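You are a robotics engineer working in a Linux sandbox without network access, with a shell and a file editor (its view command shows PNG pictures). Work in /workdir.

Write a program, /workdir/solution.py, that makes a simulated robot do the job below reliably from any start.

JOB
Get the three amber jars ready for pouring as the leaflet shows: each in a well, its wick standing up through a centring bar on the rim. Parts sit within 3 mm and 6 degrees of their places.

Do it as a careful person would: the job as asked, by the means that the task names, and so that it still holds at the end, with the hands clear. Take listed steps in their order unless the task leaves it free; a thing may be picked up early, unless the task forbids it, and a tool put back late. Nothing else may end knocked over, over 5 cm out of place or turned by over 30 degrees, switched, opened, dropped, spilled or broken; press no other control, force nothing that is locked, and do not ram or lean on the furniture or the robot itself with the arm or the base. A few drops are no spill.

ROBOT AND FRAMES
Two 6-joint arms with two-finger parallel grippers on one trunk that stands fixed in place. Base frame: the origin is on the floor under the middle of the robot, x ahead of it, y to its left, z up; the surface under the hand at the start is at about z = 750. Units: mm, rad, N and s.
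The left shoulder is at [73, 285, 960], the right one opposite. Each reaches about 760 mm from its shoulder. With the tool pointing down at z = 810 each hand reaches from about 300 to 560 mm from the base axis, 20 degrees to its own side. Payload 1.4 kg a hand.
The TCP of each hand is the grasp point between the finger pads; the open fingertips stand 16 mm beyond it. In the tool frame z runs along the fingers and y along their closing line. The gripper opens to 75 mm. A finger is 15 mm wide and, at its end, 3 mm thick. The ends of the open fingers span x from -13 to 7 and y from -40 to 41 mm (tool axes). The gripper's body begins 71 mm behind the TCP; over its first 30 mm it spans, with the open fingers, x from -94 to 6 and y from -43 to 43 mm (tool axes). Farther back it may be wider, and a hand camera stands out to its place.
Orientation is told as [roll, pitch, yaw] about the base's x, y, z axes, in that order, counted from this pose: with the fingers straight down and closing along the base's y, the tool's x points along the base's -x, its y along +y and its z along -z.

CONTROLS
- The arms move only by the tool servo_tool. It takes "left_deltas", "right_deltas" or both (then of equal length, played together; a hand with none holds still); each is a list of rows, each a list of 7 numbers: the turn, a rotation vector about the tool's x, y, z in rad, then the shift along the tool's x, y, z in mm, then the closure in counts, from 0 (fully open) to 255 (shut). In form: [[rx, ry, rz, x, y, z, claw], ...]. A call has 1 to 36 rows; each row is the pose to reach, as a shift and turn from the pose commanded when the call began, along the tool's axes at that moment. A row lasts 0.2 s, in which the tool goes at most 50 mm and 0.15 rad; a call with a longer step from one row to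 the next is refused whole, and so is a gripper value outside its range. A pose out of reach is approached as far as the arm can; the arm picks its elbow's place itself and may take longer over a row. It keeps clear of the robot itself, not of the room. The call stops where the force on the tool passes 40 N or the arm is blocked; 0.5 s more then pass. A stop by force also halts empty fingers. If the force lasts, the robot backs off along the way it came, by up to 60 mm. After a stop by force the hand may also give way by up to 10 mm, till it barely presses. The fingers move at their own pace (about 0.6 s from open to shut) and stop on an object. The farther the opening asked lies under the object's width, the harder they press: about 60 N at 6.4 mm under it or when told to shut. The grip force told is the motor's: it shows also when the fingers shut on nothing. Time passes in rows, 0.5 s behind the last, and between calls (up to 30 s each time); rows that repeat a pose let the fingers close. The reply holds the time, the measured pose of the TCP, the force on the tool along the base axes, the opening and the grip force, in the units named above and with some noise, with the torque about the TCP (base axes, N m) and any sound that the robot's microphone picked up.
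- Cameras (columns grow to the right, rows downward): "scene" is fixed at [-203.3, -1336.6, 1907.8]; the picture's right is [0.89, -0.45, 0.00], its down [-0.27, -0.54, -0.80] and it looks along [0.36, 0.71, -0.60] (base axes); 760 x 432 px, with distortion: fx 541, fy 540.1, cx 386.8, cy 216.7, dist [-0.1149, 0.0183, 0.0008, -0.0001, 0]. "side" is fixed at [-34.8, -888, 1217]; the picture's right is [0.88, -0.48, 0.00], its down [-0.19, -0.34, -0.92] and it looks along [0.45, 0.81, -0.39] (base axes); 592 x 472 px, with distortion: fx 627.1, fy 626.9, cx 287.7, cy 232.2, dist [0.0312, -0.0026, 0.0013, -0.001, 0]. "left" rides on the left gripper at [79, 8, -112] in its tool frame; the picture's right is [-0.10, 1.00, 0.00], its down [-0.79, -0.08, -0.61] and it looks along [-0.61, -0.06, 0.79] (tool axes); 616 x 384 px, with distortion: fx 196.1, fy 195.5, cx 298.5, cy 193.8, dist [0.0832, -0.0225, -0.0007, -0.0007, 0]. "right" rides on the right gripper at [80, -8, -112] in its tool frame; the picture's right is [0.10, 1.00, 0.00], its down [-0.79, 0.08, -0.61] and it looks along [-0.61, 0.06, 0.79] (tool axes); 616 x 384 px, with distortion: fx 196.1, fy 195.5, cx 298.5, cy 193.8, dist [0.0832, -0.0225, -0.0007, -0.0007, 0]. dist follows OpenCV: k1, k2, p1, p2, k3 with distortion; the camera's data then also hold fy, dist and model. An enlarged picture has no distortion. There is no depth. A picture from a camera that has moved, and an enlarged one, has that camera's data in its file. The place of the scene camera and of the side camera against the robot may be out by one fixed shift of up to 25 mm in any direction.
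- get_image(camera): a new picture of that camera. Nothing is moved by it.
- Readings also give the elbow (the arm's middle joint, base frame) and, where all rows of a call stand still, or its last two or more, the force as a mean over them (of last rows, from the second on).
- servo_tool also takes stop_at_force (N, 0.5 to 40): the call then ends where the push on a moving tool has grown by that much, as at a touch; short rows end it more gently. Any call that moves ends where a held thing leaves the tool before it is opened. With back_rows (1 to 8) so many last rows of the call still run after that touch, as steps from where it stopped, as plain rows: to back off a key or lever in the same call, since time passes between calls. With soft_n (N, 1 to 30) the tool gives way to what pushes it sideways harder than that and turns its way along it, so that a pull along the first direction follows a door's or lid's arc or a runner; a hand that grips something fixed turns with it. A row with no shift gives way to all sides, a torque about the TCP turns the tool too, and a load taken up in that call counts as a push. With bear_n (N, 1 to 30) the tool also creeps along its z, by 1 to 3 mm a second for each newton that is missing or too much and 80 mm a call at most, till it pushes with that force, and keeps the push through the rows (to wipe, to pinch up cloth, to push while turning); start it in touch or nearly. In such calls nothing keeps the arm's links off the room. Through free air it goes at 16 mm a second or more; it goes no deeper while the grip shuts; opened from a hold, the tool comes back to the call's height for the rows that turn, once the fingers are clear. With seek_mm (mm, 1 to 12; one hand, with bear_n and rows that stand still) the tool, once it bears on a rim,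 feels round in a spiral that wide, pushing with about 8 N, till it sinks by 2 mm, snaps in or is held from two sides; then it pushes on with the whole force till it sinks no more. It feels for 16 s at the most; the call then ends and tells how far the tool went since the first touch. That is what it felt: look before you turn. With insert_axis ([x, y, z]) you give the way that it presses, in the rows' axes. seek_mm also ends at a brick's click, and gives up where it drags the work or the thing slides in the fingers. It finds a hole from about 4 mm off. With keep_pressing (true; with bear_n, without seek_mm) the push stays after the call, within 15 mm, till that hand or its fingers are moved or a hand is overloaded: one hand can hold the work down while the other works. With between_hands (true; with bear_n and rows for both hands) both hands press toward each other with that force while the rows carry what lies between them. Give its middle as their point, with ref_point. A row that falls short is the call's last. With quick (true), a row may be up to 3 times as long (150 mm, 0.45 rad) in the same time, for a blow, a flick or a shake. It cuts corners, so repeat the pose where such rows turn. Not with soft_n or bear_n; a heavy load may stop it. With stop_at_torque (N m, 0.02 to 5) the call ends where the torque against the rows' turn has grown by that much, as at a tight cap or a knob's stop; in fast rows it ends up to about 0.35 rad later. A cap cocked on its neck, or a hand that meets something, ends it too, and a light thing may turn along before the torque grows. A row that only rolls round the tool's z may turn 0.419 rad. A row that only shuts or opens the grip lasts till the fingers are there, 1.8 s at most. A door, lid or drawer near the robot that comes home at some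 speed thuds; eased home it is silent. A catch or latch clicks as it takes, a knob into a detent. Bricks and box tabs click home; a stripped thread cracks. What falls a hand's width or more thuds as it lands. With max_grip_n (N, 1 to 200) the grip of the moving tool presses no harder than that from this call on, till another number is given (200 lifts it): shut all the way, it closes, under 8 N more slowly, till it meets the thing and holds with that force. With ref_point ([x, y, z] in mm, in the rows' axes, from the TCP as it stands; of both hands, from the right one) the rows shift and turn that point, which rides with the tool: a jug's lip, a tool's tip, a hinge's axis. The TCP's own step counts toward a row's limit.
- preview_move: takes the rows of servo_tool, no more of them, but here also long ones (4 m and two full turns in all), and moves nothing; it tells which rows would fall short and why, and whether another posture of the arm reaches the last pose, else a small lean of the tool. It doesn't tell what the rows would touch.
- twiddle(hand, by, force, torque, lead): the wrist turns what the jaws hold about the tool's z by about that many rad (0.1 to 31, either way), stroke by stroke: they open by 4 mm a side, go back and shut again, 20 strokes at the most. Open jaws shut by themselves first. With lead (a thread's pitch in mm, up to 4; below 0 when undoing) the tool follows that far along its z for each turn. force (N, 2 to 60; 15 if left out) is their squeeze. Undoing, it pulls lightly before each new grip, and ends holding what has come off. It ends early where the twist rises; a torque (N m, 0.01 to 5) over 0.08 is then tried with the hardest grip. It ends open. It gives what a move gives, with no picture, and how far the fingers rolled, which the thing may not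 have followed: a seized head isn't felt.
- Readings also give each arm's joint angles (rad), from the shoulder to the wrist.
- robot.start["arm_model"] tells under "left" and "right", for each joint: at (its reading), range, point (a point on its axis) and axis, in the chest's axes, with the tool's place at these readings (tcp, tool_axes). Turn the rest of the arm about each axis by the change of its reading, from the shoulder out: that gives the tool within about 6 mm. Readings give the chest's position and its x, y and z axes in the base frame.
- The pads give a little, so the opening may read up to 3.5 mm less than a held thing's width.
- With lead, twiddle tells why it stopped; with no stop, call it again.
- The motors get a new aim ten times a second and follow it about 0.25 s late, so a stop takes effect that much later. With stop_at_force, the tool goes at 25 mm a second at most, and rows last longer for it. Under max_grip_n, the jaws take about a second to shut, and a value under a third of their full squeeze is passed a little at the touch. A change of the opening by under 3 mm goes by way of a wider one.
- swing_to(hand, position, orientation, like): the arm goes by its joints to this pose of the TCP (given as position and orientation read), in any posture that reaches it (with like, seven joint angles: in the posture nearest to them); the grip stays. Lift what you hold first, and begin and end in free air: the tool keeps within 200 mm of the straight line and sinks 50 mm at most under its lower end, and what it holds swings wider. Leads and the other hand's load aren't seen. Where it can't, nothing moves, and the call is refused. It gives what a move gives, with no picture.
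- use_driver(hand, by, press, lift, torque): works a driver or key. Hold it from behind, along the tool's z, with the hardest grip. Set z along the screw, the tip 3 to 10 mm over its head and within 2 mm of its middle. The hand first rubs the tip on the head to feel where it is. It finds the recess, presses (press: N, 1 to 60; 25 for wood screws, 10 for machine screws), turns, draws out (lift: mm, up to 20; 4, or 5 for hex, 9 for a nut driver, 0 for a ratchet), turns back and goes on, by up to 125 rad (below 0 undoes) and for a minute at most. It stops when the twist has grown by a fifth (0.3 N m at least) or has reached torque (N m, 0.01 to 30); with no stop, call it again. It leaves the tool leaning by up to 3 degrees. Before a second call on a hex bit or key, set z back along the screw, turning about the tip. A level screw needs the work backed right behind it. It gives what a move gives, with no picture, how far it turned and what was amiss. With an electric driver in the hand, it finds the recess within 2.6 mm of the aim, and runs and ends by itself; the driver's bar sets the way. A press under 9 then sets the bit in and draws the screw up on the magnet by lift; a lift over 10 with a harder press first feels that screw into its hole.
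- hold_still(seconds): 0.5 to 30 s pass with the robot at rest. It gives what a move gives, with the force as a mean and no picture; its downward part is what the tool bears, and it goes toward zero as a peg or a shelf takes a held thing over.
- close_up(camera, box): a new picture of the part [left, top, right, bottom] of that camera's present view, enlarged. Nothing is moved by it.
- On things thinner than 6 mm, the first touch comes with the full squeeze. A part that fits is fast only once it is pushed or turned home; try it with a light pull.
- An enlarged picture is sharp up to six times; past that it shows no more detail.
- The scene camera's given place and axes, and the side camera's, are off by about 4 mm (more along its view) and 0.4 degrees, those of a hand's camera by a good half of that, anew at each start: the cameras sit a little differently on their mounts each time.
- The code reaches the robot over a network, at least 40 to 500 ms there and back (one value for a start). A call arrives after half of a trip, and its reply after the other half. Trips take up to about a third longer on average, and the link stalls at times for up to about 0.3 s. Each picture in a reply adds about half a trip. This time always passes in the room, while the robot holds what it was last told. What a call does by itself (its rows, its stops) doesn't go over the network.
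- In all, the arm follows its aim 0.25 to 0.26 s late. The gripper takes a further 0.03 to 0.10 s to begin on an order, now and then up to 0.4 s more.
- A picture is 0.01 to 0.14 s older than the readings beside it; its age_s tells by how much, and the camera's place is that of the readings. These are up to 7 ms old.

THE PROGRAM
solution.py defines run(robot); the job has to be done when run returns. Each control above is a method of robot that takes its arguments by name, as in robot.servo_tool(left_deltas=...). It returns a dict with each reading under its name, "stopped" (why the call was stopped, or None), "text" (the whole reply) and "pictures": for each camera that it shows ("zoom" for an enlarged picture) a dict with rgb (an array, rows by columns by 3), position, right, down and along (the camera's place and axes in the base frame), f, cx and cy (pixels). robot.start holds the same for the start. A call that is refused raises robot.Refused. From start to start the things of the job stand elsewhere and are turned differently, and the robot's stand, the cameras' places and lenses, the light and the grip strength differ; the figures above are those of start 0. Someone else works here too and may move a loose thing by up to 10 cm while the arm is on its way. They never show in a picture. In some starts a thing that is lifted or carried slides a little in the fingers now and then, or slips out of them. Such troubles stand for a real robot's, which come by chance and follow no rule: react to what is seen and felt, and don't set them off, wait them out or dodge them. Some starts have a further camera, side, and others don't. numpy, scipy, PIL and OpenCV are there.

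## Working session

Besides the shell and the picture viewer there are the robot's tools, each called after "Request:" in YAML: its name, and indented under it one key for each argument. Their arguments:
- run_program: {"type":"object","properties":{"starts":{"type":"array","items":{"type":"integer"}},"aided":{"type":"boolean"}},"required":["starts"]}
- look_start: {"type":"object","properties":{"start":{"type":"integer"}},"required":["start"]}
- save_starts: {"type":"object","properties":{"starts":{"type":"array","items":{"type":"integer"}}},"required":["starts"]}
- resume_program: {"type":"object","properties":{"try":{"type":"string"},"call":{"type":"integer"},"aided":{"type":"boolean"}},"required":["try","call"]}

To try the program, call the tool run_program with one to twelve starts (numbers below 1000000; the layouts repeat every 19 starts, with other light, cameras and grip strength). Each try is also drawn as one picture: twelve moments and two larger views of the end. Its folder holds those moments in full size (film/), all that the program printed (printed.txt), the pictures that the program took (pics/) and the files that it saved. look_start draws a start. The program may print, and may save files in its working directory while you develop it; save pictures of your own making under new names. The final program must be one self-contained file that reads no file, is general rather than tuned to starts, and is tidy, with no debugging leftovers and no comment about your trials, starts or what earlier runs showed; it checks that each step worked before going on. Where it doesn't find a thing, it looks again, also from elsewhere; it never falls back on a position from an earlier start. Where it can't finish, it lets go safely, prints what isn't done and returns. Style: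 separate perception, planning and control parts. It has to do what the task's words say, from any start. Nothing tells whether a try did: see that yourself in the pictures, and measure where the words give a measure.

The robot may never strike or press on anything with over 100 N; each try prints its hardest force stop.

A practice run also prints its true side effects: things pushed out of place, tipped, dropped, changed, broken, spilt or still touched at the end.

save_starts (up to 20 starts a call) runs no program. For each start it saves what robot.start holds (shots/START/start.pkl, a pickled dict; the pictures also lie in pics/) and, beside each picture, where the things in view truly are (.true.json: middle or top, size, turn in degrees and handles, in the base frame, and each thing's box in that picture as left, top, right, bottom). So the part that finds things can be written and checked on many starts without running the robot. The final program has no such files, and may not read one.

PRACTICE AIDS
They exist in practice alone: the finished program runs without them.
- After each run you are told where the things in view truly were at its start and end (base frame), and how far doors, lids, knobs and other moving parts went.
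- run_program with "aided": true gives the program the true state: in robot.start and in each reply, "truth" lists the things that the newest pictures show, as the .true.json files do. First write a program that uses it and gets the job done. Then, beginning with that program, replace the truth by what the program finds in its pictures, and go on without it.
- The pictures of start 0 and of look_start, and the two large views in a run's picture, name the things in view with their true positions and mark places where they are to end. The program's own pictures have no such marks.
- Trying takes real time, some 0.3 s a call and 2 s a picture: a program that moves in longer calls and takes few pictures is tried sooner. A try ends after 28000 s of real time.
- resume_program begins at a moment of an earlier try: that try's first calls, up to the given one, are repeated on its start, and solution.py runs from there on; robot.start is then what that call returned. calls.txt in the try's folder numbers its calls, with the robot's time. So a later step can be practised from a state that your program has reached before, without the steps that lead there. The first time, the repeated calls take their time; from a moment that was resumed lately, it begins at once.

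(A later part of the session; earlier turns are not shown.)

```bash
cd /workdir && wc -l src/*.py dev/*.py && ls runs | tail -40
```

```text
   142 src/a_geometry.py
   253 src/b_shapes.py
   185 src/c_vision.py
   150 src/d_finder.py
   135 src/e_belief.py
   253 src/f_world.py
   216 src/g_planner.py
   154 src/h_arm.py
   170 src/i_handler.py
   192 src/j_job.py
    10 dev/c1.py
    41 dev/c2.py
    29 dev/c3.py
    30 dev/c4.py
    26 dev/c5.py
    42 dev/c6.py
     4 dev/c7.py
     1 dev/collect.py
    10 dev/fallen.py
    44 dev/fing.py
    16 dev/fr.py
    86 dev/hook.py
    27 dev/kin.py
    36 dev/kin0.py
    44 dev/mess.py
     9 dev/p1.py
    13 dev/plot.py
    12 dev/replay.py
     7 dev/show.py
    34 dev/smoke.py
    25 dev/snap.py
  1868 dev/sol.py
    23 dev/survey.py
    15 dev/t1.py
    25 dev/t2.py
    24 dev/t3.py
    36 dev/t4.py
    14 dev/t5.py
    21 dev/t6.py
     7 dev/x.py
  4429 total
009_start10
009_start11
009_start12
009_start13
009_start14
009_start15
009_start16
009_start17
009_start18
010_start0
011_start10
011_start2
012_start0
012_start20
012_start22
012_start25
012_start27
012_start31
012_start32
012_start35
013_start19
013_start21
013_start23
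013_start24
013_start26
013_start28
013_start29
013_start30
013_start33
013_start34
013_start36
013_start37
014_start0
014_start1
014_start11
014_start2
014_start4
014_start5
014_start7
014_start9
```

```bash
cd /workdir && cat src/a_geometry.py src/b_shapes.py
```

```text
"""Makes three votive jars ready for pouring: jars into the wells of the cooling plate, a wick
into each jar, and a centring bar over each wick, lying across the plate.

Perception fits edge models of the parts to the pictures and keeps them, together with the
errors of the arms and cameras, in one Kalman filter. Planning chooses hand, grasp and route
with a model of the arms. Control moves the soft arms under the eye of the hand cameras.
Lengths are in mm, angles in rad, and poses are 4 x 4 matrices.
"""
from collections import Counter, namedtuple
from contextlib import suppress
from itertools import product

import cv2
import numpy as np
from scipy.linalg import block_diag
from scipy.optimize import linear_sum_assignment
from scipy.spatial.transform import Rotation

# ======================================================================================
# Geometry
# ======================================================================================

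DEG = np.pi / 180
TABLE_Z = 750.0
SIDES = ("left", "right")
X, Y, Z = np.eye(3)
FINGERS_DOWN = np.diag([-1.0, 1.0, -1.0, 1.0])


def shift(x=0.0, y=0.0, z=0.0):
    """Translation; arrays give a stack of poses."""
    offset = np.stack(np.broadcast_arrays(x, y, z), axis=-1)
    pose = np.tile(np.eye(4), offset.shape[:-1] + (1, 1))
    pose[..., :3, 3] = offset
    return pose


def turn(axis, angle):
    """Rotation about "x", "y" or "z"; an array of angles gives a stack of poses."""
    i, j = {"x": (1, 2), "y": (2, 0), "z": (0, 1)}[axis]
    pose = np.tile(np.eye(4), np.shape(angle) + (1, 1))
    pose[..., i, i] = pose[..., j, j] = np.cos(angle)
    pose[..., j, i] = np.sin(angle)
    pose[..., i, j] = -np.sin(angle)
    return pose


def invert(pose):
    return np.linalg.inv(pose)


def carry(pose, points):
    """Points (..., n, 3) of a frame, expressed in the frame that the pose is given in."""
    return points @ np.swapaxes(pose[..., :3, :3], -1, -2) + pose[..., None, :3, 3]


def to_pose(step):
    """Pose from a shift and a rotation vector."""
    pose = shift(*step[:3])
    pose[:3, :3] = Rotation.from_rotvec(step[3:]).as_matrix()
    return pose


def to_step(pose):
    return np.r_[pose[:3, 3], Rotation.from_matrix(pose[:3, :3]).as_rotvec()]


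def adjoint(pose):
    """Matrix that takes a small step in a frame to the same step in the frame's parent."""
    rotation = pose[:3, :3]
    return np.block([[rotation, np.cross(pose[:3, 3], rotation.T).T], [0 * rotation, rotation]])


def unit(vectors):
    return vectors / (np.linalg.norm(vectors, axis=-1, keepdims=True) + 1e-12)


def heading(pose):
    return np.arctan2(pose[..., 1, 0], pose[..., 0, 0])


def tilt(pose):
    return np.arccos(np.clip(pose[..., 2, 2], -1, 1))


def apart(first, second):
    """Level distance between two poses."""
    return np.linalg.norm(first[..., :2, 3] - second[..., :2, 3], axis=-1)


def ramp(value, low, high):
    return np.clip((value - low) / (high - low), 0, 1)


class Kinematics:
    """One arm: base turn, shoulder, elbow, wrist pitch, wrist yaw and tool roll."""

    SHOULDER, UPPER_ARM, FOREARM, ELBOW_KINK = 20.0, 264.0, 252.24, 0.2402
    WRIST, HAND, CRANK = 73.9, 166.6, 44.0
    LOWEST = np.array([-1.3, -0.6, 0.62, -1.47, 0.35, -1.95])
    HIGHEST = np.array([1.4, 1.95, 2.75, 1.47, 2.79, 1.95])

    def __init__(self, side, start):
        self.sign = 1 if side == "right" else -1
        upright, shoulder = start["arm_model"][side]["point"][:2]
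        self.base = np.add(start["chest position"], [upright[0], upright[1], shoulder[2]])

    def links(self, joints):
        """Frames of the elbow, the wrist and the tool."""
        q = np.moveaxis(np.asarray(joints, float), -1, 0)
        shoulder = shift(*self.base) @ turn("z", self.sign * q[0]) @ shift(x=self.SHOULDER)
        elbow = (shoulder @ turn("y", q[1]) @ shift(z=self.UPPER_ARM)
                 @ turn("y", q[2] - self.ELBOW_KINK))
        wrist = elbow @ shift(z=self.FOREARM) @ turn("y", q[3] + self.ELBOW_KINK)
        tool = (wrist @ shift(z=self.WRIST) @ turn("x", self.sign * (q[4] - np.pi / 2))
                @ turn("z", self.sign * q[5]) @ shift(x=self.CRANK, z=self.HAND))
        return elbow, wrist, tool

    def forward(self, joints):
        return self.links(joints)[2]

    def inverse(self, pose):
        """Joint angles for a tool pose; out of reach, the elbow is at its limit."""
        centre = carry(pose, np.array([[-self.CRANK, 0, -self.HAND]]))[..., 0, :] - self.base
        swing = np.arctan2(centre[..., 1], centre[..., 0])
        local = turn("z", -swing) @ pose
        pitch = np.arctan2(local[..., 0, 2], local[..., 2, 2]) % (2 * np.pi)
        yaw = -np.arcsin(np.clip(local[..., 1, 2], -1, 1))
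        roll = np.arctan2(local[..., 1, 0], local[..., 1, 1])
        out = np.hypot(centre[..., 0], centre[..., 1]) - self.SHOULDER - self.WRIST * np.sin(pitch)
        up = centre[..., 2] - self.WRIST * np.cos(pitch)
        upper, fore = self.UPPER_ARM, self.FOREARM
        cosine = (out ** 2 + up ** 2 - upper ** 2 - fore ** 2) / (2 * upper * fore)
        bend = np.maximum(np.arccos(np.clip(cosine, -1, 1)), self.LOWEST[2] - self.ELBOW_KINK)
        lift = np.arctan2(out, up) - np.arctan2(fore * np.sin(bend), upper + fore * np.cos(bend))
        elbow = bend + self.ELBOW_KINK
        return np.stack([self.sign * swing, lift, elbow, pitch - lift - elbow,
                         np.pi / 2 + self.sign * yaw, self.sign * roll], axis=-1)

    def margin(self, joints):
        """How far the joint nearest to a limit is inside it."""
        return np.minimum(joints - self.LOWEST, self.HIGHEST - joints).min(axis=-1)
# ======================================================================================
# Perception: shapes of the parts
# ======================================================================================

# Weights of lightness, warmth and greenness that are larger inside an edge than outside it.
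LIGHTER, WARMER, GREENER = np.eye(3)
PALER = 0.7 * LIGHTER + 0.5 * WARMER
ANY_TINT = np.zeros(3)

Edges = namedtuple("Edges", "points tangents outward tints")
Footprint = namedtuple("Footprint", "length width heights")


def join(pieces):
    return Edges(*(np.concatenate(field) for field in zip(*pieces)))


def edge(points, tangents, outward, tint, eye, rounding):
    """Edge samples; round a rounded edge, the contour that the eye sees."""
    tangents = np.broadcast_to(tangents, points.shape)
    across = np.cross(tangents, eye - points)
    distance = np.linalg.norm(across, axis=1, keepdims=True)
    across = unit(across) * np.sign(np.sum(across * outward, axis=1, keepdims=True))
    reach = rounding / np.sqrt(1 - np.minimum(rounding / distance, 0.9) ** 2)
    return Edges(points + reach * across, tangents, across, np.broadcast_to(tint, points.shape))


def line(start, end, outward, tint, eye, rounding=0.0, spacing=2.5):
    start, span = np.array(start, float), np.subtract(end, start, dtype=float)
    count = max(2, int(np.linalg.norm(span) / spacing))
    points = start + np.outer((np.arange(count) + 0.5) / count, span)
    return edge(points, unit(span), outward, tint, eye, rounding)


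def arc(centre, radius, tint, eye, middle=0.0, half=np.pi, rounding=0.0, spacing=2.5):
    count = max(1, int(2 * half * radius / spacing))
    angles = middle + half * ((2 * np.arange(count) + 1) / count - 1)
    radial = np.c_[np.cos(angles), np.sin(angles), np.zeros(count)]
    return edge(np.add(centre, radius * radial), np.cross(Z, radial), radial, tint, eye, rounding)


def rectangle(half_x, half_y, z, tint, eye, spacing):
    return [line(sign * out * reach - along * (half - 2) + z * Z,
                 sign * out * reach + along * (half - 2) + z * Z, sign * out, tint, eye, 0, spacing)
            for out, reach, along, half in ((X, half_x, Y, half_y), (Y, half_y, X, half_x))
            for sign in (-1, 1)]


def beyond(excess):
    """Signed distance from a solid, given how far a point exceeds each of its bounds."""
    return np.linalg.norm(np.maximum(excess, 0), axis=-1) + np.minimum(excess.max(axis=-1), 0)


def box_distance(points, size):
    half = np.divide(size, 2)
    return beyond(np.abs(points - half * Z) - half)


def cylinder_distance(points, radius, height):
    return beyond(np.stack([np.hypot(points[..., 0], points[..., 1]) - radius,
                            np.abs(points[..., 2] - height / 2) - height / 2], axis=-1))


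class Shape:
    """A part in its own frame, whose origin is the middle of its foot.

    Upright on the table, a part is sought by its colour and footprint. Fallen, it is sought as a
    rod with the length of its spine; tumbles are the ways in which it may lie along that rod.
    """

    name = ""
    size = (0.0, 0.0, 0.0)
    weight = 0.0
    is_round = False
    plain_sight = 0.7

    def distance(self, points):
        return box_distance(points, self.size)

    def corners(self):
        return np.array([[x, y, z] for x in (-0.5, 0.5) for y in (-0.5, 0.5)
                         for z in (0, 1)]) * self.size

    def hull(self):
        shares = np.linspace(-0.5, 0.5, 4)
        foot = np.array([[x, y, 0] for x in shares for y in shares])
        foot = unit(foot) / 2 if self.is_round else foot
        return np.vstack([foot, foot + Z]) * self.size

    def spins(self):
        """The turns about its axis that leave the part as it is."""
        return turn("z", np.arange(0, 360, 10 if self.is_round else 180) * DEG)


class Plate(Shape):
    name = "cooling plate"
    size = (270.0, 85.0, 24.0)
    colour = "pale"
    footprint = Footprint(270, 85, [24])
    WELLS = (-88.0, 0.0, 88.0)
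    WELL_FLOOR, WELL_MOUTH, BEVEL = 12.0, 28.2, 0.35

    def edges(self, eye):
        length, width, top = self.size
        outline = rectangle(length / 2 - self.BEVEL, width / 2 - self.BEVEL, top, PALER, eye, 4)
        wells = [arc((x, 0, top), self.WELL_MOUTH, -LIGHTER, eye, np.arctan2(eye[1], eye[0] - x),
                     75 * DEG, spacing=4) for x in self.WELLS]
        return join(outline + wells)


class Stand(Shape):
    name = "wick stand"
    size = (170.0, 40.0, 10.0)
    colour = "wood"
    footprint = Footprint(170, 40, [7])
    POCKETS = (-60.0, 0.0, 60.0)
    POCKET_FLOOR, POCKET_MOUTH, BEVEL = 6.0, 11.15, 0.25

    def edges(self, eye):
        length, width, top = self.size
        outline = rectangle(length / 2 - self.BEVEL, width / 2 - self.BEVEL, top, PALER, eye, 3)
        pockets = [arc((x, 0, top), self.POCKET_MOUTH, -PALER, eye, spacing=5)
                   for x in self.POCKETS]
        return join(outline + pockets)


class Jar(Shape):
    name = "jar"
    size = (52.0, 52.0, 58.0)
    weight = 0.9
    colour = "amber"
    footprint = Footprint(48, 48, [4, 54])
    spine, girth = 0.0, 52.0
    tumbles = [turn("z", yaw * DEG) @ turn("y", tip * DEG)
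               for tip, stride in ((0, 360), (40, 45), (90, 30), (180, 360))
               for yaw in range(0, 360, stride)]
    is_round = True
    RADIUS, MOUTH, HEIGHT, FLOOR, ROUNDING = 26.0, 23.0, 58.0, 7.0, 0.8

    def distance(self, points):
        return np.maximum(cylinder_distance(points, self.RADIUS, self.HEIGHT),
                          -cylinder_distance(points - self.FLOOR * Z, self.MOUTH, 2 * self.HEIGHT))

    def edges(self, eye):
        toward = np.arctan2(eye[1], eye[0])
        near = np.arccos(self.RADIUS / max(self.RADIUS, np.hypot(eye[0], eye[1])))
        front, back = (toward, near), (toward + np.pi, np.pi - near)
        rim, lip = (back, front) if eye[2] > self.HEIGHT else (front, back)
        core, soft = self.RADIUS - self.ROUNDING, self.ROUNDING
        pieces = [arc(soft * Z, core, WARMER, eye, *(front if eye[2] > 0 else back), soft),
                  arc((self.HEIGHT - soft) * Z, core, WARMER, eye, *rim, soft),
                  arc(self.HEIGHT * Z, self.MOUTH, GREENER, eye, lip[0], 0.7 * near, spacing=2)]
        if near > 0.3:
            pieces += [line(2 * Z, (self.HEIGHT - 2) * Z, sign * unit(np.cross(Z, eye)), WARMER,
                            eye, self.RADIUS) for sign in (-1, 1)]
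        if 0.1 < unit(eye)[2] < 0.55:
            pieces.append(arc(self.FLOOR * Z, self.MOUTH, WARMER, eye, toward, 0.7 * near))
        return join(pieces)


class Wick(Shape):
    name = "wick"
    size = (20.0, 20.0, 83.0)
    is_round = True
    plain_sight = 0.2
    spine, girth = 78.0, 2.5
    tumbles = turn("y", np.array([90, -90]) * DEG)
    TAB, TAB_TOP, STEM, HEIGHT = 10.0, 0.5, 1.25, 83.0

    def distance(self, points):
        return np.minimum(cylinder_distance(points, self.STEM, self.HEIGHT),
                          cylinder_distance(points, self.TAB, 2 * self.TAB_TOP))

    def hull(self):
        points = super().hull()
        return np.vstack([points[points[:, 2] == 0], np.linspace(0, self.HEIGHT * Z, 9)])

    def edges(self, eye):
        side = unit(np.cross(Z, eye))
        tip = self.HEIGHT * Z
        pieces = [line(18 * Z, tip - 3 * Z, sign * side, ANY_TINT, eye, self.STEM, spacing=2)
                  for sign in (-1, 1)]
        pieces += [line(tip - 0.2 * side, tip + 0.2 * side, Z, ANY_TINT, eye, spacing=0.065),
                   arc(self.TAB_TOP * Z, self.TAB, ANY_TINT, eye, np.arctan2(eye[1], eye[0]),
                       0.9 * np.pi, spacing=1.2)]
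        return join(pieces)


class Bar(Shape):
    name = "centring bar"
    size = (72.0, 22.0, 12.0)
    colour = "teal"
    footprint = Footprint(72, 22, [7])
    spine, girth = 60.0, 14.0
    tumbles = turn("x", np.arange(0, 360, 45) * DEG)
    ARCH, SPAN, FOOT, HOLE, ROUNDING = 6.0, 22.0, 29.0, 2.65, 1.0

    def edges(self, eye):
        soft = self.ROUNDING
        x, y, top = self.size[0] / 2 - soft, self.size[1] / 2 - soft, self.size[2] - soft
        arch = self.ARCH + soft / 3
        above, below = eye[2] > top, eye[2] < soft
        outline = []
        for u, v in product((-1, 1), repeat=2):
            end, side = u * eye[0] > x, v * eye[1] > y
            quarter = [(end != above, (x, 0, top), (x, y - 1, top), X + Z, 1.2),
                       (end != below, (x, 0, soft), (x, y - 1, soft), X - Z, 1.2),
                       (end != side, (x, y, soft + 1), (x, y, top - 1), X + Y, 2),
                       (side != above, (0, y, top), (x - 1, y, top), Y + Z, 2),
                       (side != below, (0, y, arch), (self.SPAN, y, arch), Y - Z, 2),
                       (side != below, (self.FOOT, y, soft), (x - 1, y, soft), Y - Z, 1.2)]
            outline += [line(*np.multiply(ends, (u, v, 1)), GREENER, eye, soft, spacing)
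                        for contour, *ends, spacing in quarter if contour]
        if unit(eye)[2] > 0.2:
            outline.append(arc(self.size[2] * Z, self.HOLE, -LIGHTER, eye, spacing=1.2))
        return join(outline)


class Fingers(Shape):
    """The two fingers in the tool frame; their corners are given from the plane of the pad."""

    name = "fingers"
    BACK = np.array([[5.5, 2.7, 14.5], [5.5, 7.5, -11.9], [5.5, 22.66, -48.0]])
    SLOPE = np.array([[-14.66, 0.0, 6.0], [-37.2, 0.0, -28.0]])
    TIP = np.array([[4.5, 0.8, 16.5], [4.5, 2.0, 16.5]])
    HEEL = np.array([[-94.0, 0.0, -55.0], [-94.0, 25.0, -55.0], [6.0, 0.0, -62.0],
                     [6.0, 26.0, -62.0]])

    def __init__(self, opening):
        self.opening = opening

    def spread(self, corners, sign):
        return (corners + self.opening / 2 * Y) * [1, sign, 1]

    def blocks(self):
        """Convex pieces that together make up the fingers and the gripper's body."""
        tip = np.vstack([self.BACK[:2], self.BACK[:2] * [1, 0, 1], self.TIP, self.SLOPE[:1]])
        root = np.vstack([self.BACK[1:], self.BACK[1:] * [1, 0, 1], self.SLOPE, self.HEEL])
        body = np.array([[x, y, z] for x in (-94, 10) for y in (-62, 62) for z in (-60, -125)])
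        return [self.spread(part, sign) for part in (tip, root) for sign in (-1, 1)] + [body]

    def edges(self, eye):
        pieces = []
        for sign in (-1, 1):
            back, slope, tip = (self.spread(c, sign) for c in (self.BACK, self.SLOPE, self.TIP))
            pieces += [line(*back[:2], sign * Y, -LIGHTER, eye, spacing=1.5),
                       line(*back[1:], sign * Y, -LIGHTER, eye),
                       line(*slope, -sign * Y, -LIGHTER, eye),
                       line(*tip, Z, -LIGHTER, eye, spacing=0.2)]
        return join(pieces)


PLATE, STAND, JAR, WICK, BAR = Plate(), Stand(), Jar(), Wick(), Bar()
```

```bash
cd /workdir && cat src/c_vision.py src/d_finder.py src/e_belief.py
```

```text
# ======================================================================================
# Perception: fitting a shape to a picture
# ======================================================================================

# Support is the share of the visible outline that lies on edges; exposure, the share visible.
Fit = namedtuple("Fit", "step covariance support exposure")
LEAST_CONTRAST = 0.035
TABLE_COLOUR = np.float32([85, 110, 140])


def sample(image, pixels):
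    """Values of an image at a (rows, columns, 2) array of pixel positions."""
    pixels = pixels.astype(np.float32)
    return cv2.remap(image, pixels[..., 0], pixels[..., 1], cv2.INTER_LINEAR)


def features(rgb, blur):
    """Lightness, warmth and greenness of a smoothed picture."""
    smooth = cv2.GaussianBlur(rgb, (0, 0), blur) + 12
    red, green, blue = np.moveaxis(np.log(smooth), -1, 0)
    return np.dstack([smooth.mean(axis=2), red - blue, 2 * green - red - blue])


class View:
    """A picture without distortion, with a mask of the pixels that the gripper leaves free."""

    def __init__(self, camera, picture):
        self.camera = camera
        self.focal = picture["f"]
        self.centre = np.array([picture["cx"], picture["cy"]]) - 0.5
        self.rgb = np.asarray(picture["rgb"], np.float32)
        self.inside = np.ones(self.rgb.shape[:2], np.float32)
        if picture.get("dist") is not None:
            self._undistort(picture)
        self.inside = cv2.erode(self.inside, np.ones((7, 7)), borderValue=0)
        self.free = self.inside.copy()
        self._balance()
        self.features = features(self.rgb, 0.8)

    def _balance(self):
        """Evens out exposure and colour cast, taking the blue table as the standard."""
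        lightness, warmth, greenness = np.moveaxis(features(self.rgb, 2.0), -1, 0)
        table = (warmth < -0.13) & (np.abs(greenness) < 0.25) & (lightness > 55)
        if table.sum() > 500:
            self.rgb = self.rgb * (TABLE_COLOUR / np.maximum(np.median(self.rgb[table], axis=0), 1))

    def _undistort(self, picture):
        ideal = np.array([[self.focal, 0, self.centre[0]], [0, self.focal, self.centre[1]], Z])
        lens = ideal.copy()
        lens[1, 1] = picture.get("fy", self.focal)
        pixels, _ = cv2.initUndistortRectifyMap(lens, np.array(picture["dist"], float), None,
                                                ideal, self.rgb.shape[1::-1], cv2.CV_32FC2)
        self.rgb, self.inside = sample(self.rgb, pixels), sample(self.inside, pixels)

    def project(self, points):
        """Pixels of points in the camera's frame; those behind it fall outside the picture."""
        pixels = self.focal * points[..., :2] / np.maximum(points[..., 2:], 1.0) + self.centre
        return np.where(points[..., 2:] > 1.0, np.clip(pixels, -5000, 5000), -5000)

    def cover(self, corners):
        """Marks a convex block, given in the camera's frame, as hiding what is behind it."""
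        hull = cv2.convexHull(np.round(self.project(corners)).astype(np.int32))
        cv2.fillConvexPoly(self.free, hull, 0)
        cv2.polylines(self.free, [hull], True, 0, thickness=int(4 + self.focal / 120))


class EdgeFitter:
    """Finds the step from a shape's expected pose in the camera to the pose that is seen.

    Blur may swell or shrink the whole outline by a part of a pixel, which is fitted as well.
    """

    SWELL = 0.4
    LEAST_SAMPLES = 14
    INDEPENDENT_SAMPLES = 14
    WIDEST_SEARCH = 14.0

    def __init__(self, view, shape, pose, covariance, hidden):
        self.view, self.shape, self.pose, self.hidden = view, shape, pose, hidden
        self.covariance = covariance
        self.mask = view.inside if isinstance(shape, Fingers) else view.free

    def fit(self):
        """A Fit, or None if too little of the shape is in view."""
        step = self._search()
        if step is None:
            return None
        prior = invert(block_diag(self.covariance, self.SWELL ** 2))
        for reach in (7.0, 5.0, 3.5, 2.5, 2.5):
            edges, pixels, normals, motion = self._contour(step)
            if len(pixels) < self.LEAST_SAMPLES:
                return None
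            offsets, found = self._nearest_edges(pixels, normals, edges.tints, reach)
            slopes = np.c_[np.einsum("nk,nkj->nj", normals, motion), np.ones(len(pixels))]
            offsets += slopes[:, :6] @ step
            depth = np.median(carry(self.pose, edges.points)[:, 2])
            noise = np.hypot(0.45, 0.1 * self.view.focal / depth)
            share = min(1.0, self.INDEPENDENT_SAMPLES / len(pixels)) / noise ** 2
            solution = np.r_[step, 0]
            for width in np.linspace(reach / 1.5, reach / 3.5, 4):
                weights = found * share / (1 + ((offsets - slopes @ solution) / width) ** 2) ** 2
                information = prior + slopes.T @ (weights[:, None] * slopes)
                solution = np.linalg.solve(information, slopes.T @ (weights * offsets))
            step = solution[:6]
        support = np.mean(found & (np.abs(offsets - slopes @ solution) < 2.5 * noise))
        outline = self.shape.edges(invert(self.pose)[:3, 3])
        return Fit(step, invert(information)[:6, :6], support, len(pixels) / len(outline.points))

    def _contour(self, step):
        """Visible edge samples, their pixels, outward normals and motion per unit of step."""
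        pose = self.pose @ to_pose(step)
        edges = self.shape.edges(invert(pose)[:3, 3])
        spots = carry(pose, edges.points)
        visible = sample(self.mask, self.view.project(spots)[None])[0] > 0.99
        visible &= ~self.hidden(spots)
        edges = Edges(*(field[visible] for field in edges))

        def pixels_of(points):
            return self.view.project(carry(pose, points))

        pixels = pixels_of(edges.points)
        normals = unit(pixels_of(edges.points + 0.01 * edges.tangents) - pixels)[:, ::-1] * [1, -1]
        outward = pixels_of(edges.points + 0.01 * edges.outward) - pixels
        normals *= np.sign(np.sum(normals * outward, axis=1, keepdims=True))
        moves = [X, Y, Z] + [np.cross(axis, edges.points) for axis in (X, Y, Z)]
        motion = np.stack([pixels_of(edges.points + 1e-4 * m) - pixels for m in moves], -1) / 1e-4
        return edges, pixels, normals, motion

    @staticmethod
    def _contrast(inner, outer, lightness, tints):
        """Contrast across edges (on the first axis) in the sense of their tints.

        Warmth is capped, so that a jar's faint outline counts for more than its glowing core.
        """
        change = inner - outer
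        change[..., 0] /= lightness + 1
        unsigned = 0.6 * np.hypot(change[..., 0], change[..., 1])
        change[..., 1] = np.tanh(3 * inner[..., 1] + 0.5) / 3 - np.tanh(3 * outer[..., 1] + 0.5) / 3
        signed = np.einsum("nsk,nk->ns", change, tints)
        return np.where(tints.any(axis=1)[:, None], signed, unsigned)

    def _nearest_edges(self, pixels, normals, tints, reach):
        """Offset along each normal to the best edge, and whether there is one."""
        offsets = np.arange(-reach - 1.5, reach + 1.6, 0.5)
        spots = pixels[:, None] + offsets[:, None] * normals[:, None]
        along = (normals[:, ::-1] * [1, -1])[:, None]
        profile = sum(sample(self.view.features, spots + k * along) for k in (-1.2, 0, 1.2)) / 3
        lightness = profile[..., 0].mean(axis=1, keepdims=True)
        contrast = self._contrast(profile[:, :-4], profile[:, 4:], lightness, tints)
        before, here, after = contrast[:, :-2], contrast[:, 1:-1], contrast[:, 2:]
        offsets = offsets[3:-3]
        peaks = here * ((here >= before) & (here >= after) & (here > LEAST_CONTRAST))
        best = np.arange(len(pixels)), np.argmax(peaks * np.exp(-(offsets / reach) ** 2), axis=1)
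        bend = np.minimum(before - 2 * here + after, -1e-9)[best]
        return offsets[best[1]] + np.clip((before - after)[best] / bend, -1, 1) / 4, peaks[best] > 0

    def _search(self, trials=1500):
        """Annealed random search among the poses that the covariance allows."""
        random = np.random.default_rng(0)
        limit = np.diag([1, 1, 1, 0, 0, 0]) / self.WIDEST_SEARCH ** 2
        root = np.linalg.cholesky(invert(invert(self.covariance) + limit))
        best, spread = np.zeros(6), 1.3 * np.eye(6)
        blur = None
        while blur is None or blur > 1.2:
            edges, pixels, normals, motion = self._contour(root @ best)
            if len(pixels) < self.LEAST_SAMPLES:
                return None
            motion = motion @ root
            if blur is None:
                blur = np.sqrt(np.mean(np.sum(motion ** 2, axis=2))) / 1.5
            blur = float(np.clip(blur / 1.6, 1.2, 8.0))
            image = features(self.view.rgb, 0.6 * blur)
            moves = random.normal(size=(trials, 6)) @ spread.T
            moves[0] = 0
            spots = pixels[:, None] + np.swapaxes(motion @ moves.T, 1, 2)
            inner = sample(image, spots - blur * normals[:, None])
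            outer = sample(image, spots + blur * normals[:, None])
            lightness = (inner + outer)[..., 0] / 2
            contrast = np.tanh(4 * self._contrast(inner, outer, lightness, edges.tints))
            scores = (np.mean(contrast * sample(self.mask, spots), axis=0)
                      - 0.004 * np.sum((best + moves) ** 2, axis=1))
            elite = moves[np.argsort(-scores)[:40]]
            best = best + elite[0]
            spread = np.linalg.cholesky(1.2 * np.cov(elite.T) + 0.03 * spread @ spread.T)
        return root @ best
# ======================================================================================
# Perception: finding parts on the table
# ======================================================================================

CELL = 3.0
GRID = np.stack(np.meshgrid(np.arange(90, 960, CELL), np.arange(-720, 720, CELL)), axis=-1)


def disc(radius):
    size = 2 * int(radius / CELL) + 1
    return cv2.getStructuringElement(cv2.MORPH_ELLIPSE, (size, size))


def classify(view):
    """How much each pixel has each colour."""
    lightness, warmth, greenness = np.moveaxis(view.features, -1, 0)
    plain = ramp(greenness, 0.33, 0.18)
    return {"table": ramp(warmth, -0.16, -0.27) * plain * ramp(lightness, 48, 62),
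            "teal": (1 - plain) * ramp(warmth, 0.05, -0.15),
            "pale": ramp(warmth, -0.26, -0.12) * ramp(warmth, 0.5, 0.3) * ramp(lightness, 92, 112),
            "wood": ramp(warmth, 0.08, 0.3) * ramp(lightness, 115, 140),
            "amber": ramp(warmth, -0.08, 0.2) * ramp(lightness, 158, 130),
            "any": np.ones_like(plain)}


def streaks(view, width):
    """How much each pixel lies on a thin line that differs from both of its sides."""
    image = np.dstack([np.log(view.features[..., 0]), 1.5 * view.features[..., 1]])
    x, y = np.meshgrid(*2 * [np.arange(-14, 15)])
    best = np.zeros_like(view.free)
    for angle in np.arange(0, 180, 15) * DEG:
        along, across = x * np.cos(angle) + y * np.sin(angle), y * np.cos(angle) - x * np.sin(angle)
        bands = [np.exp(-(along / 7) ** 2 - (across - k * (width + 1)) ** 2) for k in (-1, 0, 1)]
        left, middle, right = (cv2.filter2D(image, -1, band / band.sum()) for band in bands)
        best = np.maximum(best, np.sum((middle - left) * (middle - right), axis=2))
    return ramp(np.sqrt(best), 0.03, 0.18)


class Finder:
    """Lays a view out on level planes and seeks patches with a part's colour and outline."""

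    RIM = (4.0, 13.0)
    FLATTEST_VIEW = 0.45

    def __init__(self, view, camera):
        self.view, self.camera = view, camera
        self.colours = classify(view)

    def layer(self, colour, heights):
        """The share of a colour that is seen over each cell, averaged over some heights."""
        layers = []
        for height in heights:
            points = np.dstack([GRID, np.full(GRID.shape[:2], TABLE_Z + height)])
            steep = unit(self.camera[:3, 3] - points)[..., 2] > self.FLATTEST_VIEW
            pixels = self.view.project(carry(invert(self.camera), points))
            layers.append(steep * sample(self.colours[colour] * self.view.free, pixels))
        return np.mean(layers, axis=0)

    def bare_table(self):
        """The cells of the largest blue patch."""
        blue = (self.layer("table", [0]) > 0.5).astype(np.uint8)
        _, labels = cv2.connectedComponents(cv2.morphologyEx(blue, cv2.MORPH_OPEN, disc(6)))
        return labels == 1 + np.argmax(np.bincount(labels.ravel(), minlength=2)[1:])

    def find(self, shape, most=5):
        """Likely poses of a part that stands on the table, the best first."""
        length, width, heights = shape.footprint
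        seen, own, table = (self.layer(name, heights) for name in ("any", shape.colour, "table"))
        best, best_angle = np.zeros_like(own), np.zeros_like(own)
        for angle, core, rim in self._templates(length, width):
            core_seen, rim_seen = (cv2.filter2D(seen, -1, part) + 1e-3 for part in (core, rim))
            score = (cv2.filter2D(own, -1, core) / core_seen ** 0.75
                     - 0.6 * cv2.filter2D(own, -1, rim) / rim_seen)
            score *= (core_seen > 0.75) & (cv2.filter2D(table, -1, rim) > 0.35)
            best_angle[score > best] = angle
            best = np.maximum(best, score)
        poses = []
        while len(poses) < most and best.max() > 0.45:
            cell = np.unravel_index(best.argmax(), best.shape)
            poses.append(shift(*GRID[cell], TABLE_Z) @ turn("z", float(best_angle[cell])))
            best[np.linalg.norm(GRID - GRID[cell], axis=-1) < 0.7 * length] = 0
        return poses

    def _templates(self, length, width):
        """For each angle, the weights of the cells within an outline and of those round it."""
        reach = int((np.hypot(length, width) / 2 + self.RIM[1]) / CELL)
        x, y = CELL * np.array(np.meshgrid(*2 * [np.arange(-reach, reach + 1)]))
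        is_disc = length == width
        for angle in np.arange(0, np.pi, np.pi if is_disc else 12 / length):
            along = np.abs(x * np.cos(angle) + y * np.sin(angle)) - length / 2
            across = np.abs(y * np.cos(angle) - x * np.sin(angle)) - width / 2
            outside = np.hypot(x, y) - width / 2 if is_disc else np.maximum(along, across)
            core = ramp(outside, CELL / 2, -CELL / 2)
            rim = 1.0 * (outside > self.RIM[0]) * (outside < self.RIM[1])
            yield angle, core / core.sum(), rim / rim.sum()


class Carver:
    """Finds a fallen part as the rod in space that looks like it in shots from several sides."""

    def __init__(self, shots, shape, vacant):
        self.shots, self.shape, self.vacant = shots, shape, vacant
        self.maps = [self._likeness(*shot) for shot in shots]
        self.random = np.random.default_rng(0)

    def rods(self, spot, reach, most=3):
        """Poses in the middle of likely rods near a spot, with x along them, the best first."""
        across = np.linspace(-reach, reach, 100)
        cells = np.stack(np.meshgrid(spot[0] + across, spot[1] + across,
                                     TABLE_Z + np.arange(3, 108, reach / 50)), axis=-1)
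        votes = self._votes(cells.reshape(len(across), -1, 3)).ravel()
        cells = cells.reshape(-1, 3)[np.argsort(-votes)[:20000]]
        cells = cells[self.vacant(cells)][:1500]
        first, second = cells[self.random.integers(len(cells), size=(2, 20000))]
        near = np.linalg.norm(first - second, axis=1) < max(self.shape.size)
        middles, axes = (first + second)[near] / 2, unit(first - second)[near]
        scores, poses = self._scores(middles, axes), []
        while len(poses) < most and scores.max() > 0.1:
            middle = middles[scores.argmax()]
            poses.append(self._refined(middle, axes[scores.argmax()]))
            scores[np.linalg.norm(middles - middle, axis=1) < 20 + self.shape.girth / 2] = 0
        return poses

    def _refined(self, middle, axis):
        for spread in (2.0, 1.5, 1.0, 0.5):
            axes = unit(axis + spread * self.random.normal(0, 0.04, (400, 3)))
            middles = middle + spread * (self.random.normal(0, 1, (400, 3))
                                         + self.random.normal(0, 5, (400, 1)) * axis)
            best = np.argsort(-self._scores(middles, axes))[:10]
            middle, axis = middles[best].mean(axis=0), unit(axes[best].mean(axis=0))
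        x, y, z = axis if self.shape.spine else X
        return shift(*middle) @ turn("z", np.arctan2(y, x)) @ turn("y", -np.arcsin(z))

    def _scores(self, middles, axes):
        along = np.linspace(-0.5, 0.5, 20)[:, None] * self.shape.spine
        return self._votes(middles[:, None] + along * axes[:, None]).mean(axis=1)

    def _votes(self, points):
        """Near 1 where all shots agree; a shot that does not show a point half agrees."""
        votes = []
        for (view, eye), likeness in zip(self.shots, self.maps):
            pixels = view.project(carry(invert(eye), points))
            votes.append(0.45 + sample((likeness - 0.4) * view.free, pixels))
        return np.prod(votes, axis=0) ** (2 / len(votes))

    def _likeness(self, view, eye):
        width = self.shape.girth * view.focal / (eye[2, 3] - TABLE_Z)
        if self.shape is WICK:
            return cv2.GaussianBlur(cv2.dilate(streaks(view, width), np.ones((4, 4))), (0, 0), 1.5)
        return cv2.GaussianBlur(classify(view)[self.shape.colour], (0, 0), width / 4)
# ======================================================================================
# Perception: one Kalman filter for the arms, their cameras and the parts
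# ======================================================================================


def spreads(level, height, tipping, turning):
    """Standard deviations of a pose: two in mm and two in degrees."""
    return np.array([level, level, height, tipping * DEG, tipping * DEG, turning * DEG])


class Belief:
    """The joint uncertainty of all frames; each of them owns some slots of the error state."""

    PICTURE_JITTER = spreads(0.1, 0.1, 0.1, 0.1)

    def __init__(self):
        self.covariance = np.zeros((0, 0))
        self.frames = []

    def enrol(self, frame, deviations):
        first = len(self.covariance)
        self.covariance = block_diag(self.covariance, np.diag(np.square(deviations)))
        self.frames.append(frame)
        return slice(first, len(self.covariance))

    def relation(self, frame, camera):
        """Slopes and covariance of the error of a frame as a camera sees it, in its own axes."""
        slopes = adjoint(invert(frame.pose)) @ (frame.slopes() - camera.slopes())
        return slopes, slopes @ self.covariance @ slopes.T + np.diag(self.PICTURE_JITTER ** 2)

    def absorb(self, frame, camera, step, covariance):
        """Shares out what a camera has learnt about a frame among all frames."""
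        slopes, expected = self.relation(frame, camera)
        gain = self.covariance @ slopes.T @ invert(expected)
        self.covariance -= gain @ (expected - covariance) @ gain.T
        self.covariance = (self.covariance + self.covariance.T) / 2
        for member in self.frames:
            member.correct(gain[member.slots] @ step)


class Frame:
    """An uncertain pose that rides on a parent frame, or rests in the room if there is none."""

    def __init__(self, belief, parent, local, deviations):
        self.belief, self.parent, self.local = belief, parent, local
        self.slots = belief.enrol(self, deviations)

    @property
    def pose(self):
        return self.parent.pose @ self.local if self.parent else self.local

    def slopes(self):
        """The frame's motion in the base frame per unit of each error."""
        slopes = self.parent.slopes() if self.parent else np.zeros((6, len(self.belief.covariance)))
        slopes[:, self.slots] += adjoint(self.pose)
        return slopes

    def correct(self, error):
        self.local = self.local @ to_pose(error)

    def loosen(self, deviations, pivot=np.eye(4)):
        """Allows for unseen motion along and about the axes of a pivot in this frame."""
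        root = adjoint(pivot) * deviations
        self.belief.covariance[self.slots, self.slots] += root @ root.T

    def attach(self, parent, local, deviations, pivot=np.eye(4)):
        self.parent, self.local = parent, local
        self.belief.covariance[self.slots] = self.belief.covariance[:, self.slots] = 0
        self.loosen(deviations, pivot)


class Hand:
    """The true tool frame: the read joint angles with a shifted base, offsets and play.

    An arm is set up so that its offsets leave the TCP in place in the home posture.
    """

    MOUNTS = {"left": to_pose([79.6, 7.75, -111.7, -0.4962, -0.5469, 1.6017]),
              "right": to_pose([79.6, -7.75, -111.7, -0.5338, -0.4835, 1.4153])}
    MOUNT_ERROR = spreads(1.5, 3.0, 0.25, 0.25)
    HOME = np.array([0.0, 0.14, 1.58, 1.42, np.pi / 2, 0.0])
    OFFSETS = np.array([2.5, 2.5, 2.5, 0.009, 0.01, 0.01, 0.04, 0.025, 0.045])
    DRIFT_PER_ROOT_RAD = np.array([0.6, 0.6, 0.8, 0.001, 0.001, 0.001, 0.002, 0.002, 0.002])
    PLAY = np.array([1.5, 1.0, 1.0, 3.0, 3.0, 3.0]) * 1e-3

    def __init__(self, belief, side, start):
        self.belief, self.side = belief, side
        self.kinematics = Kinematics(side, start)
        self.errors = np.zeros(15)
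        self.slots = belief.enrol(self, np.r_[self.OFFSETS, self.PLAY])
        self.camera = Frame(belief, self, self.MOUNTS[side], self.MOUNT_ERROR)
        self.joints, self.opening = self._readings(start)
        self.pose = self._pose_with(self.errors)

    def _readings(self, reply):
        read = shift(*reply[self.side + "_position"])
        read[:3, :3] = Rotation.from_euler("xyz", reply[self.side + "_orientation"]).as_matrix()
        return self.kinematics.inverse(read @ FINGERS_DOWN), reply[self.side + "_opening"]

    def feel(self, reply):
        """Takes in the readings after a move, which lets the errors drift and frees the play."""
        before = self.joints
        self.joints, self.opening = self._readings(reply)
        drift = self.DRIFT_PER_ROOT_RAD * np.sqrt(np.linalg.norm(self.joints - before))
        play = slice(self.slots.stop - 6, self.slots.stop)
        self.errors[9:] = self.belief.covariance[play] = self.belief.covariance[:, play] = 0
        self.belief.covariance[self.slots, self.slots] += np.diag(np.r_[drift, self.PLAY] ** 2)
        self.pose = self._pose_with(self.errors)

    def _base(self, errors):
        read, bent = self.kinematics.forward([self.HOME, self.HOME + errors[3:9]])
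        return shift(*errors[:3] + (read - bent)[:3, 3])

    def _pose_with(self, errors):
        return self._base(errors) @ self.kinematics.forward(self.joints + errors[3:9] + errors[9:])

    def joints_for(self, pose):
        """The joint readings at which the tool truly has a pose."""
        return self.kinematics.inverse(invert(self._base(self.errors)) @ pose) - self.errors[3:9]

    def links_at(self, joints):
        """The true frames of elbow, wrist and tool at some joint readings."""
        return [self._base(self.errors) @ link
                for link in self.kinematics.links(joints + self.errors[3:9])]

    def slopes(self):
        slopes = np.zeros((6, len(self.belief.covariance)))
        back = invert(self.pose)
        slopes[:, self.slots] = np.transpose([to_step(self._pose_with(self.errors + nudge) @ back)
                                              for nudge in 1e-6 * np.eye(15)]) / 1e-6
        return slopes

    def correct(self, error):
        self.errors += error
        self.pose = self._pose_with(self.errors)
```

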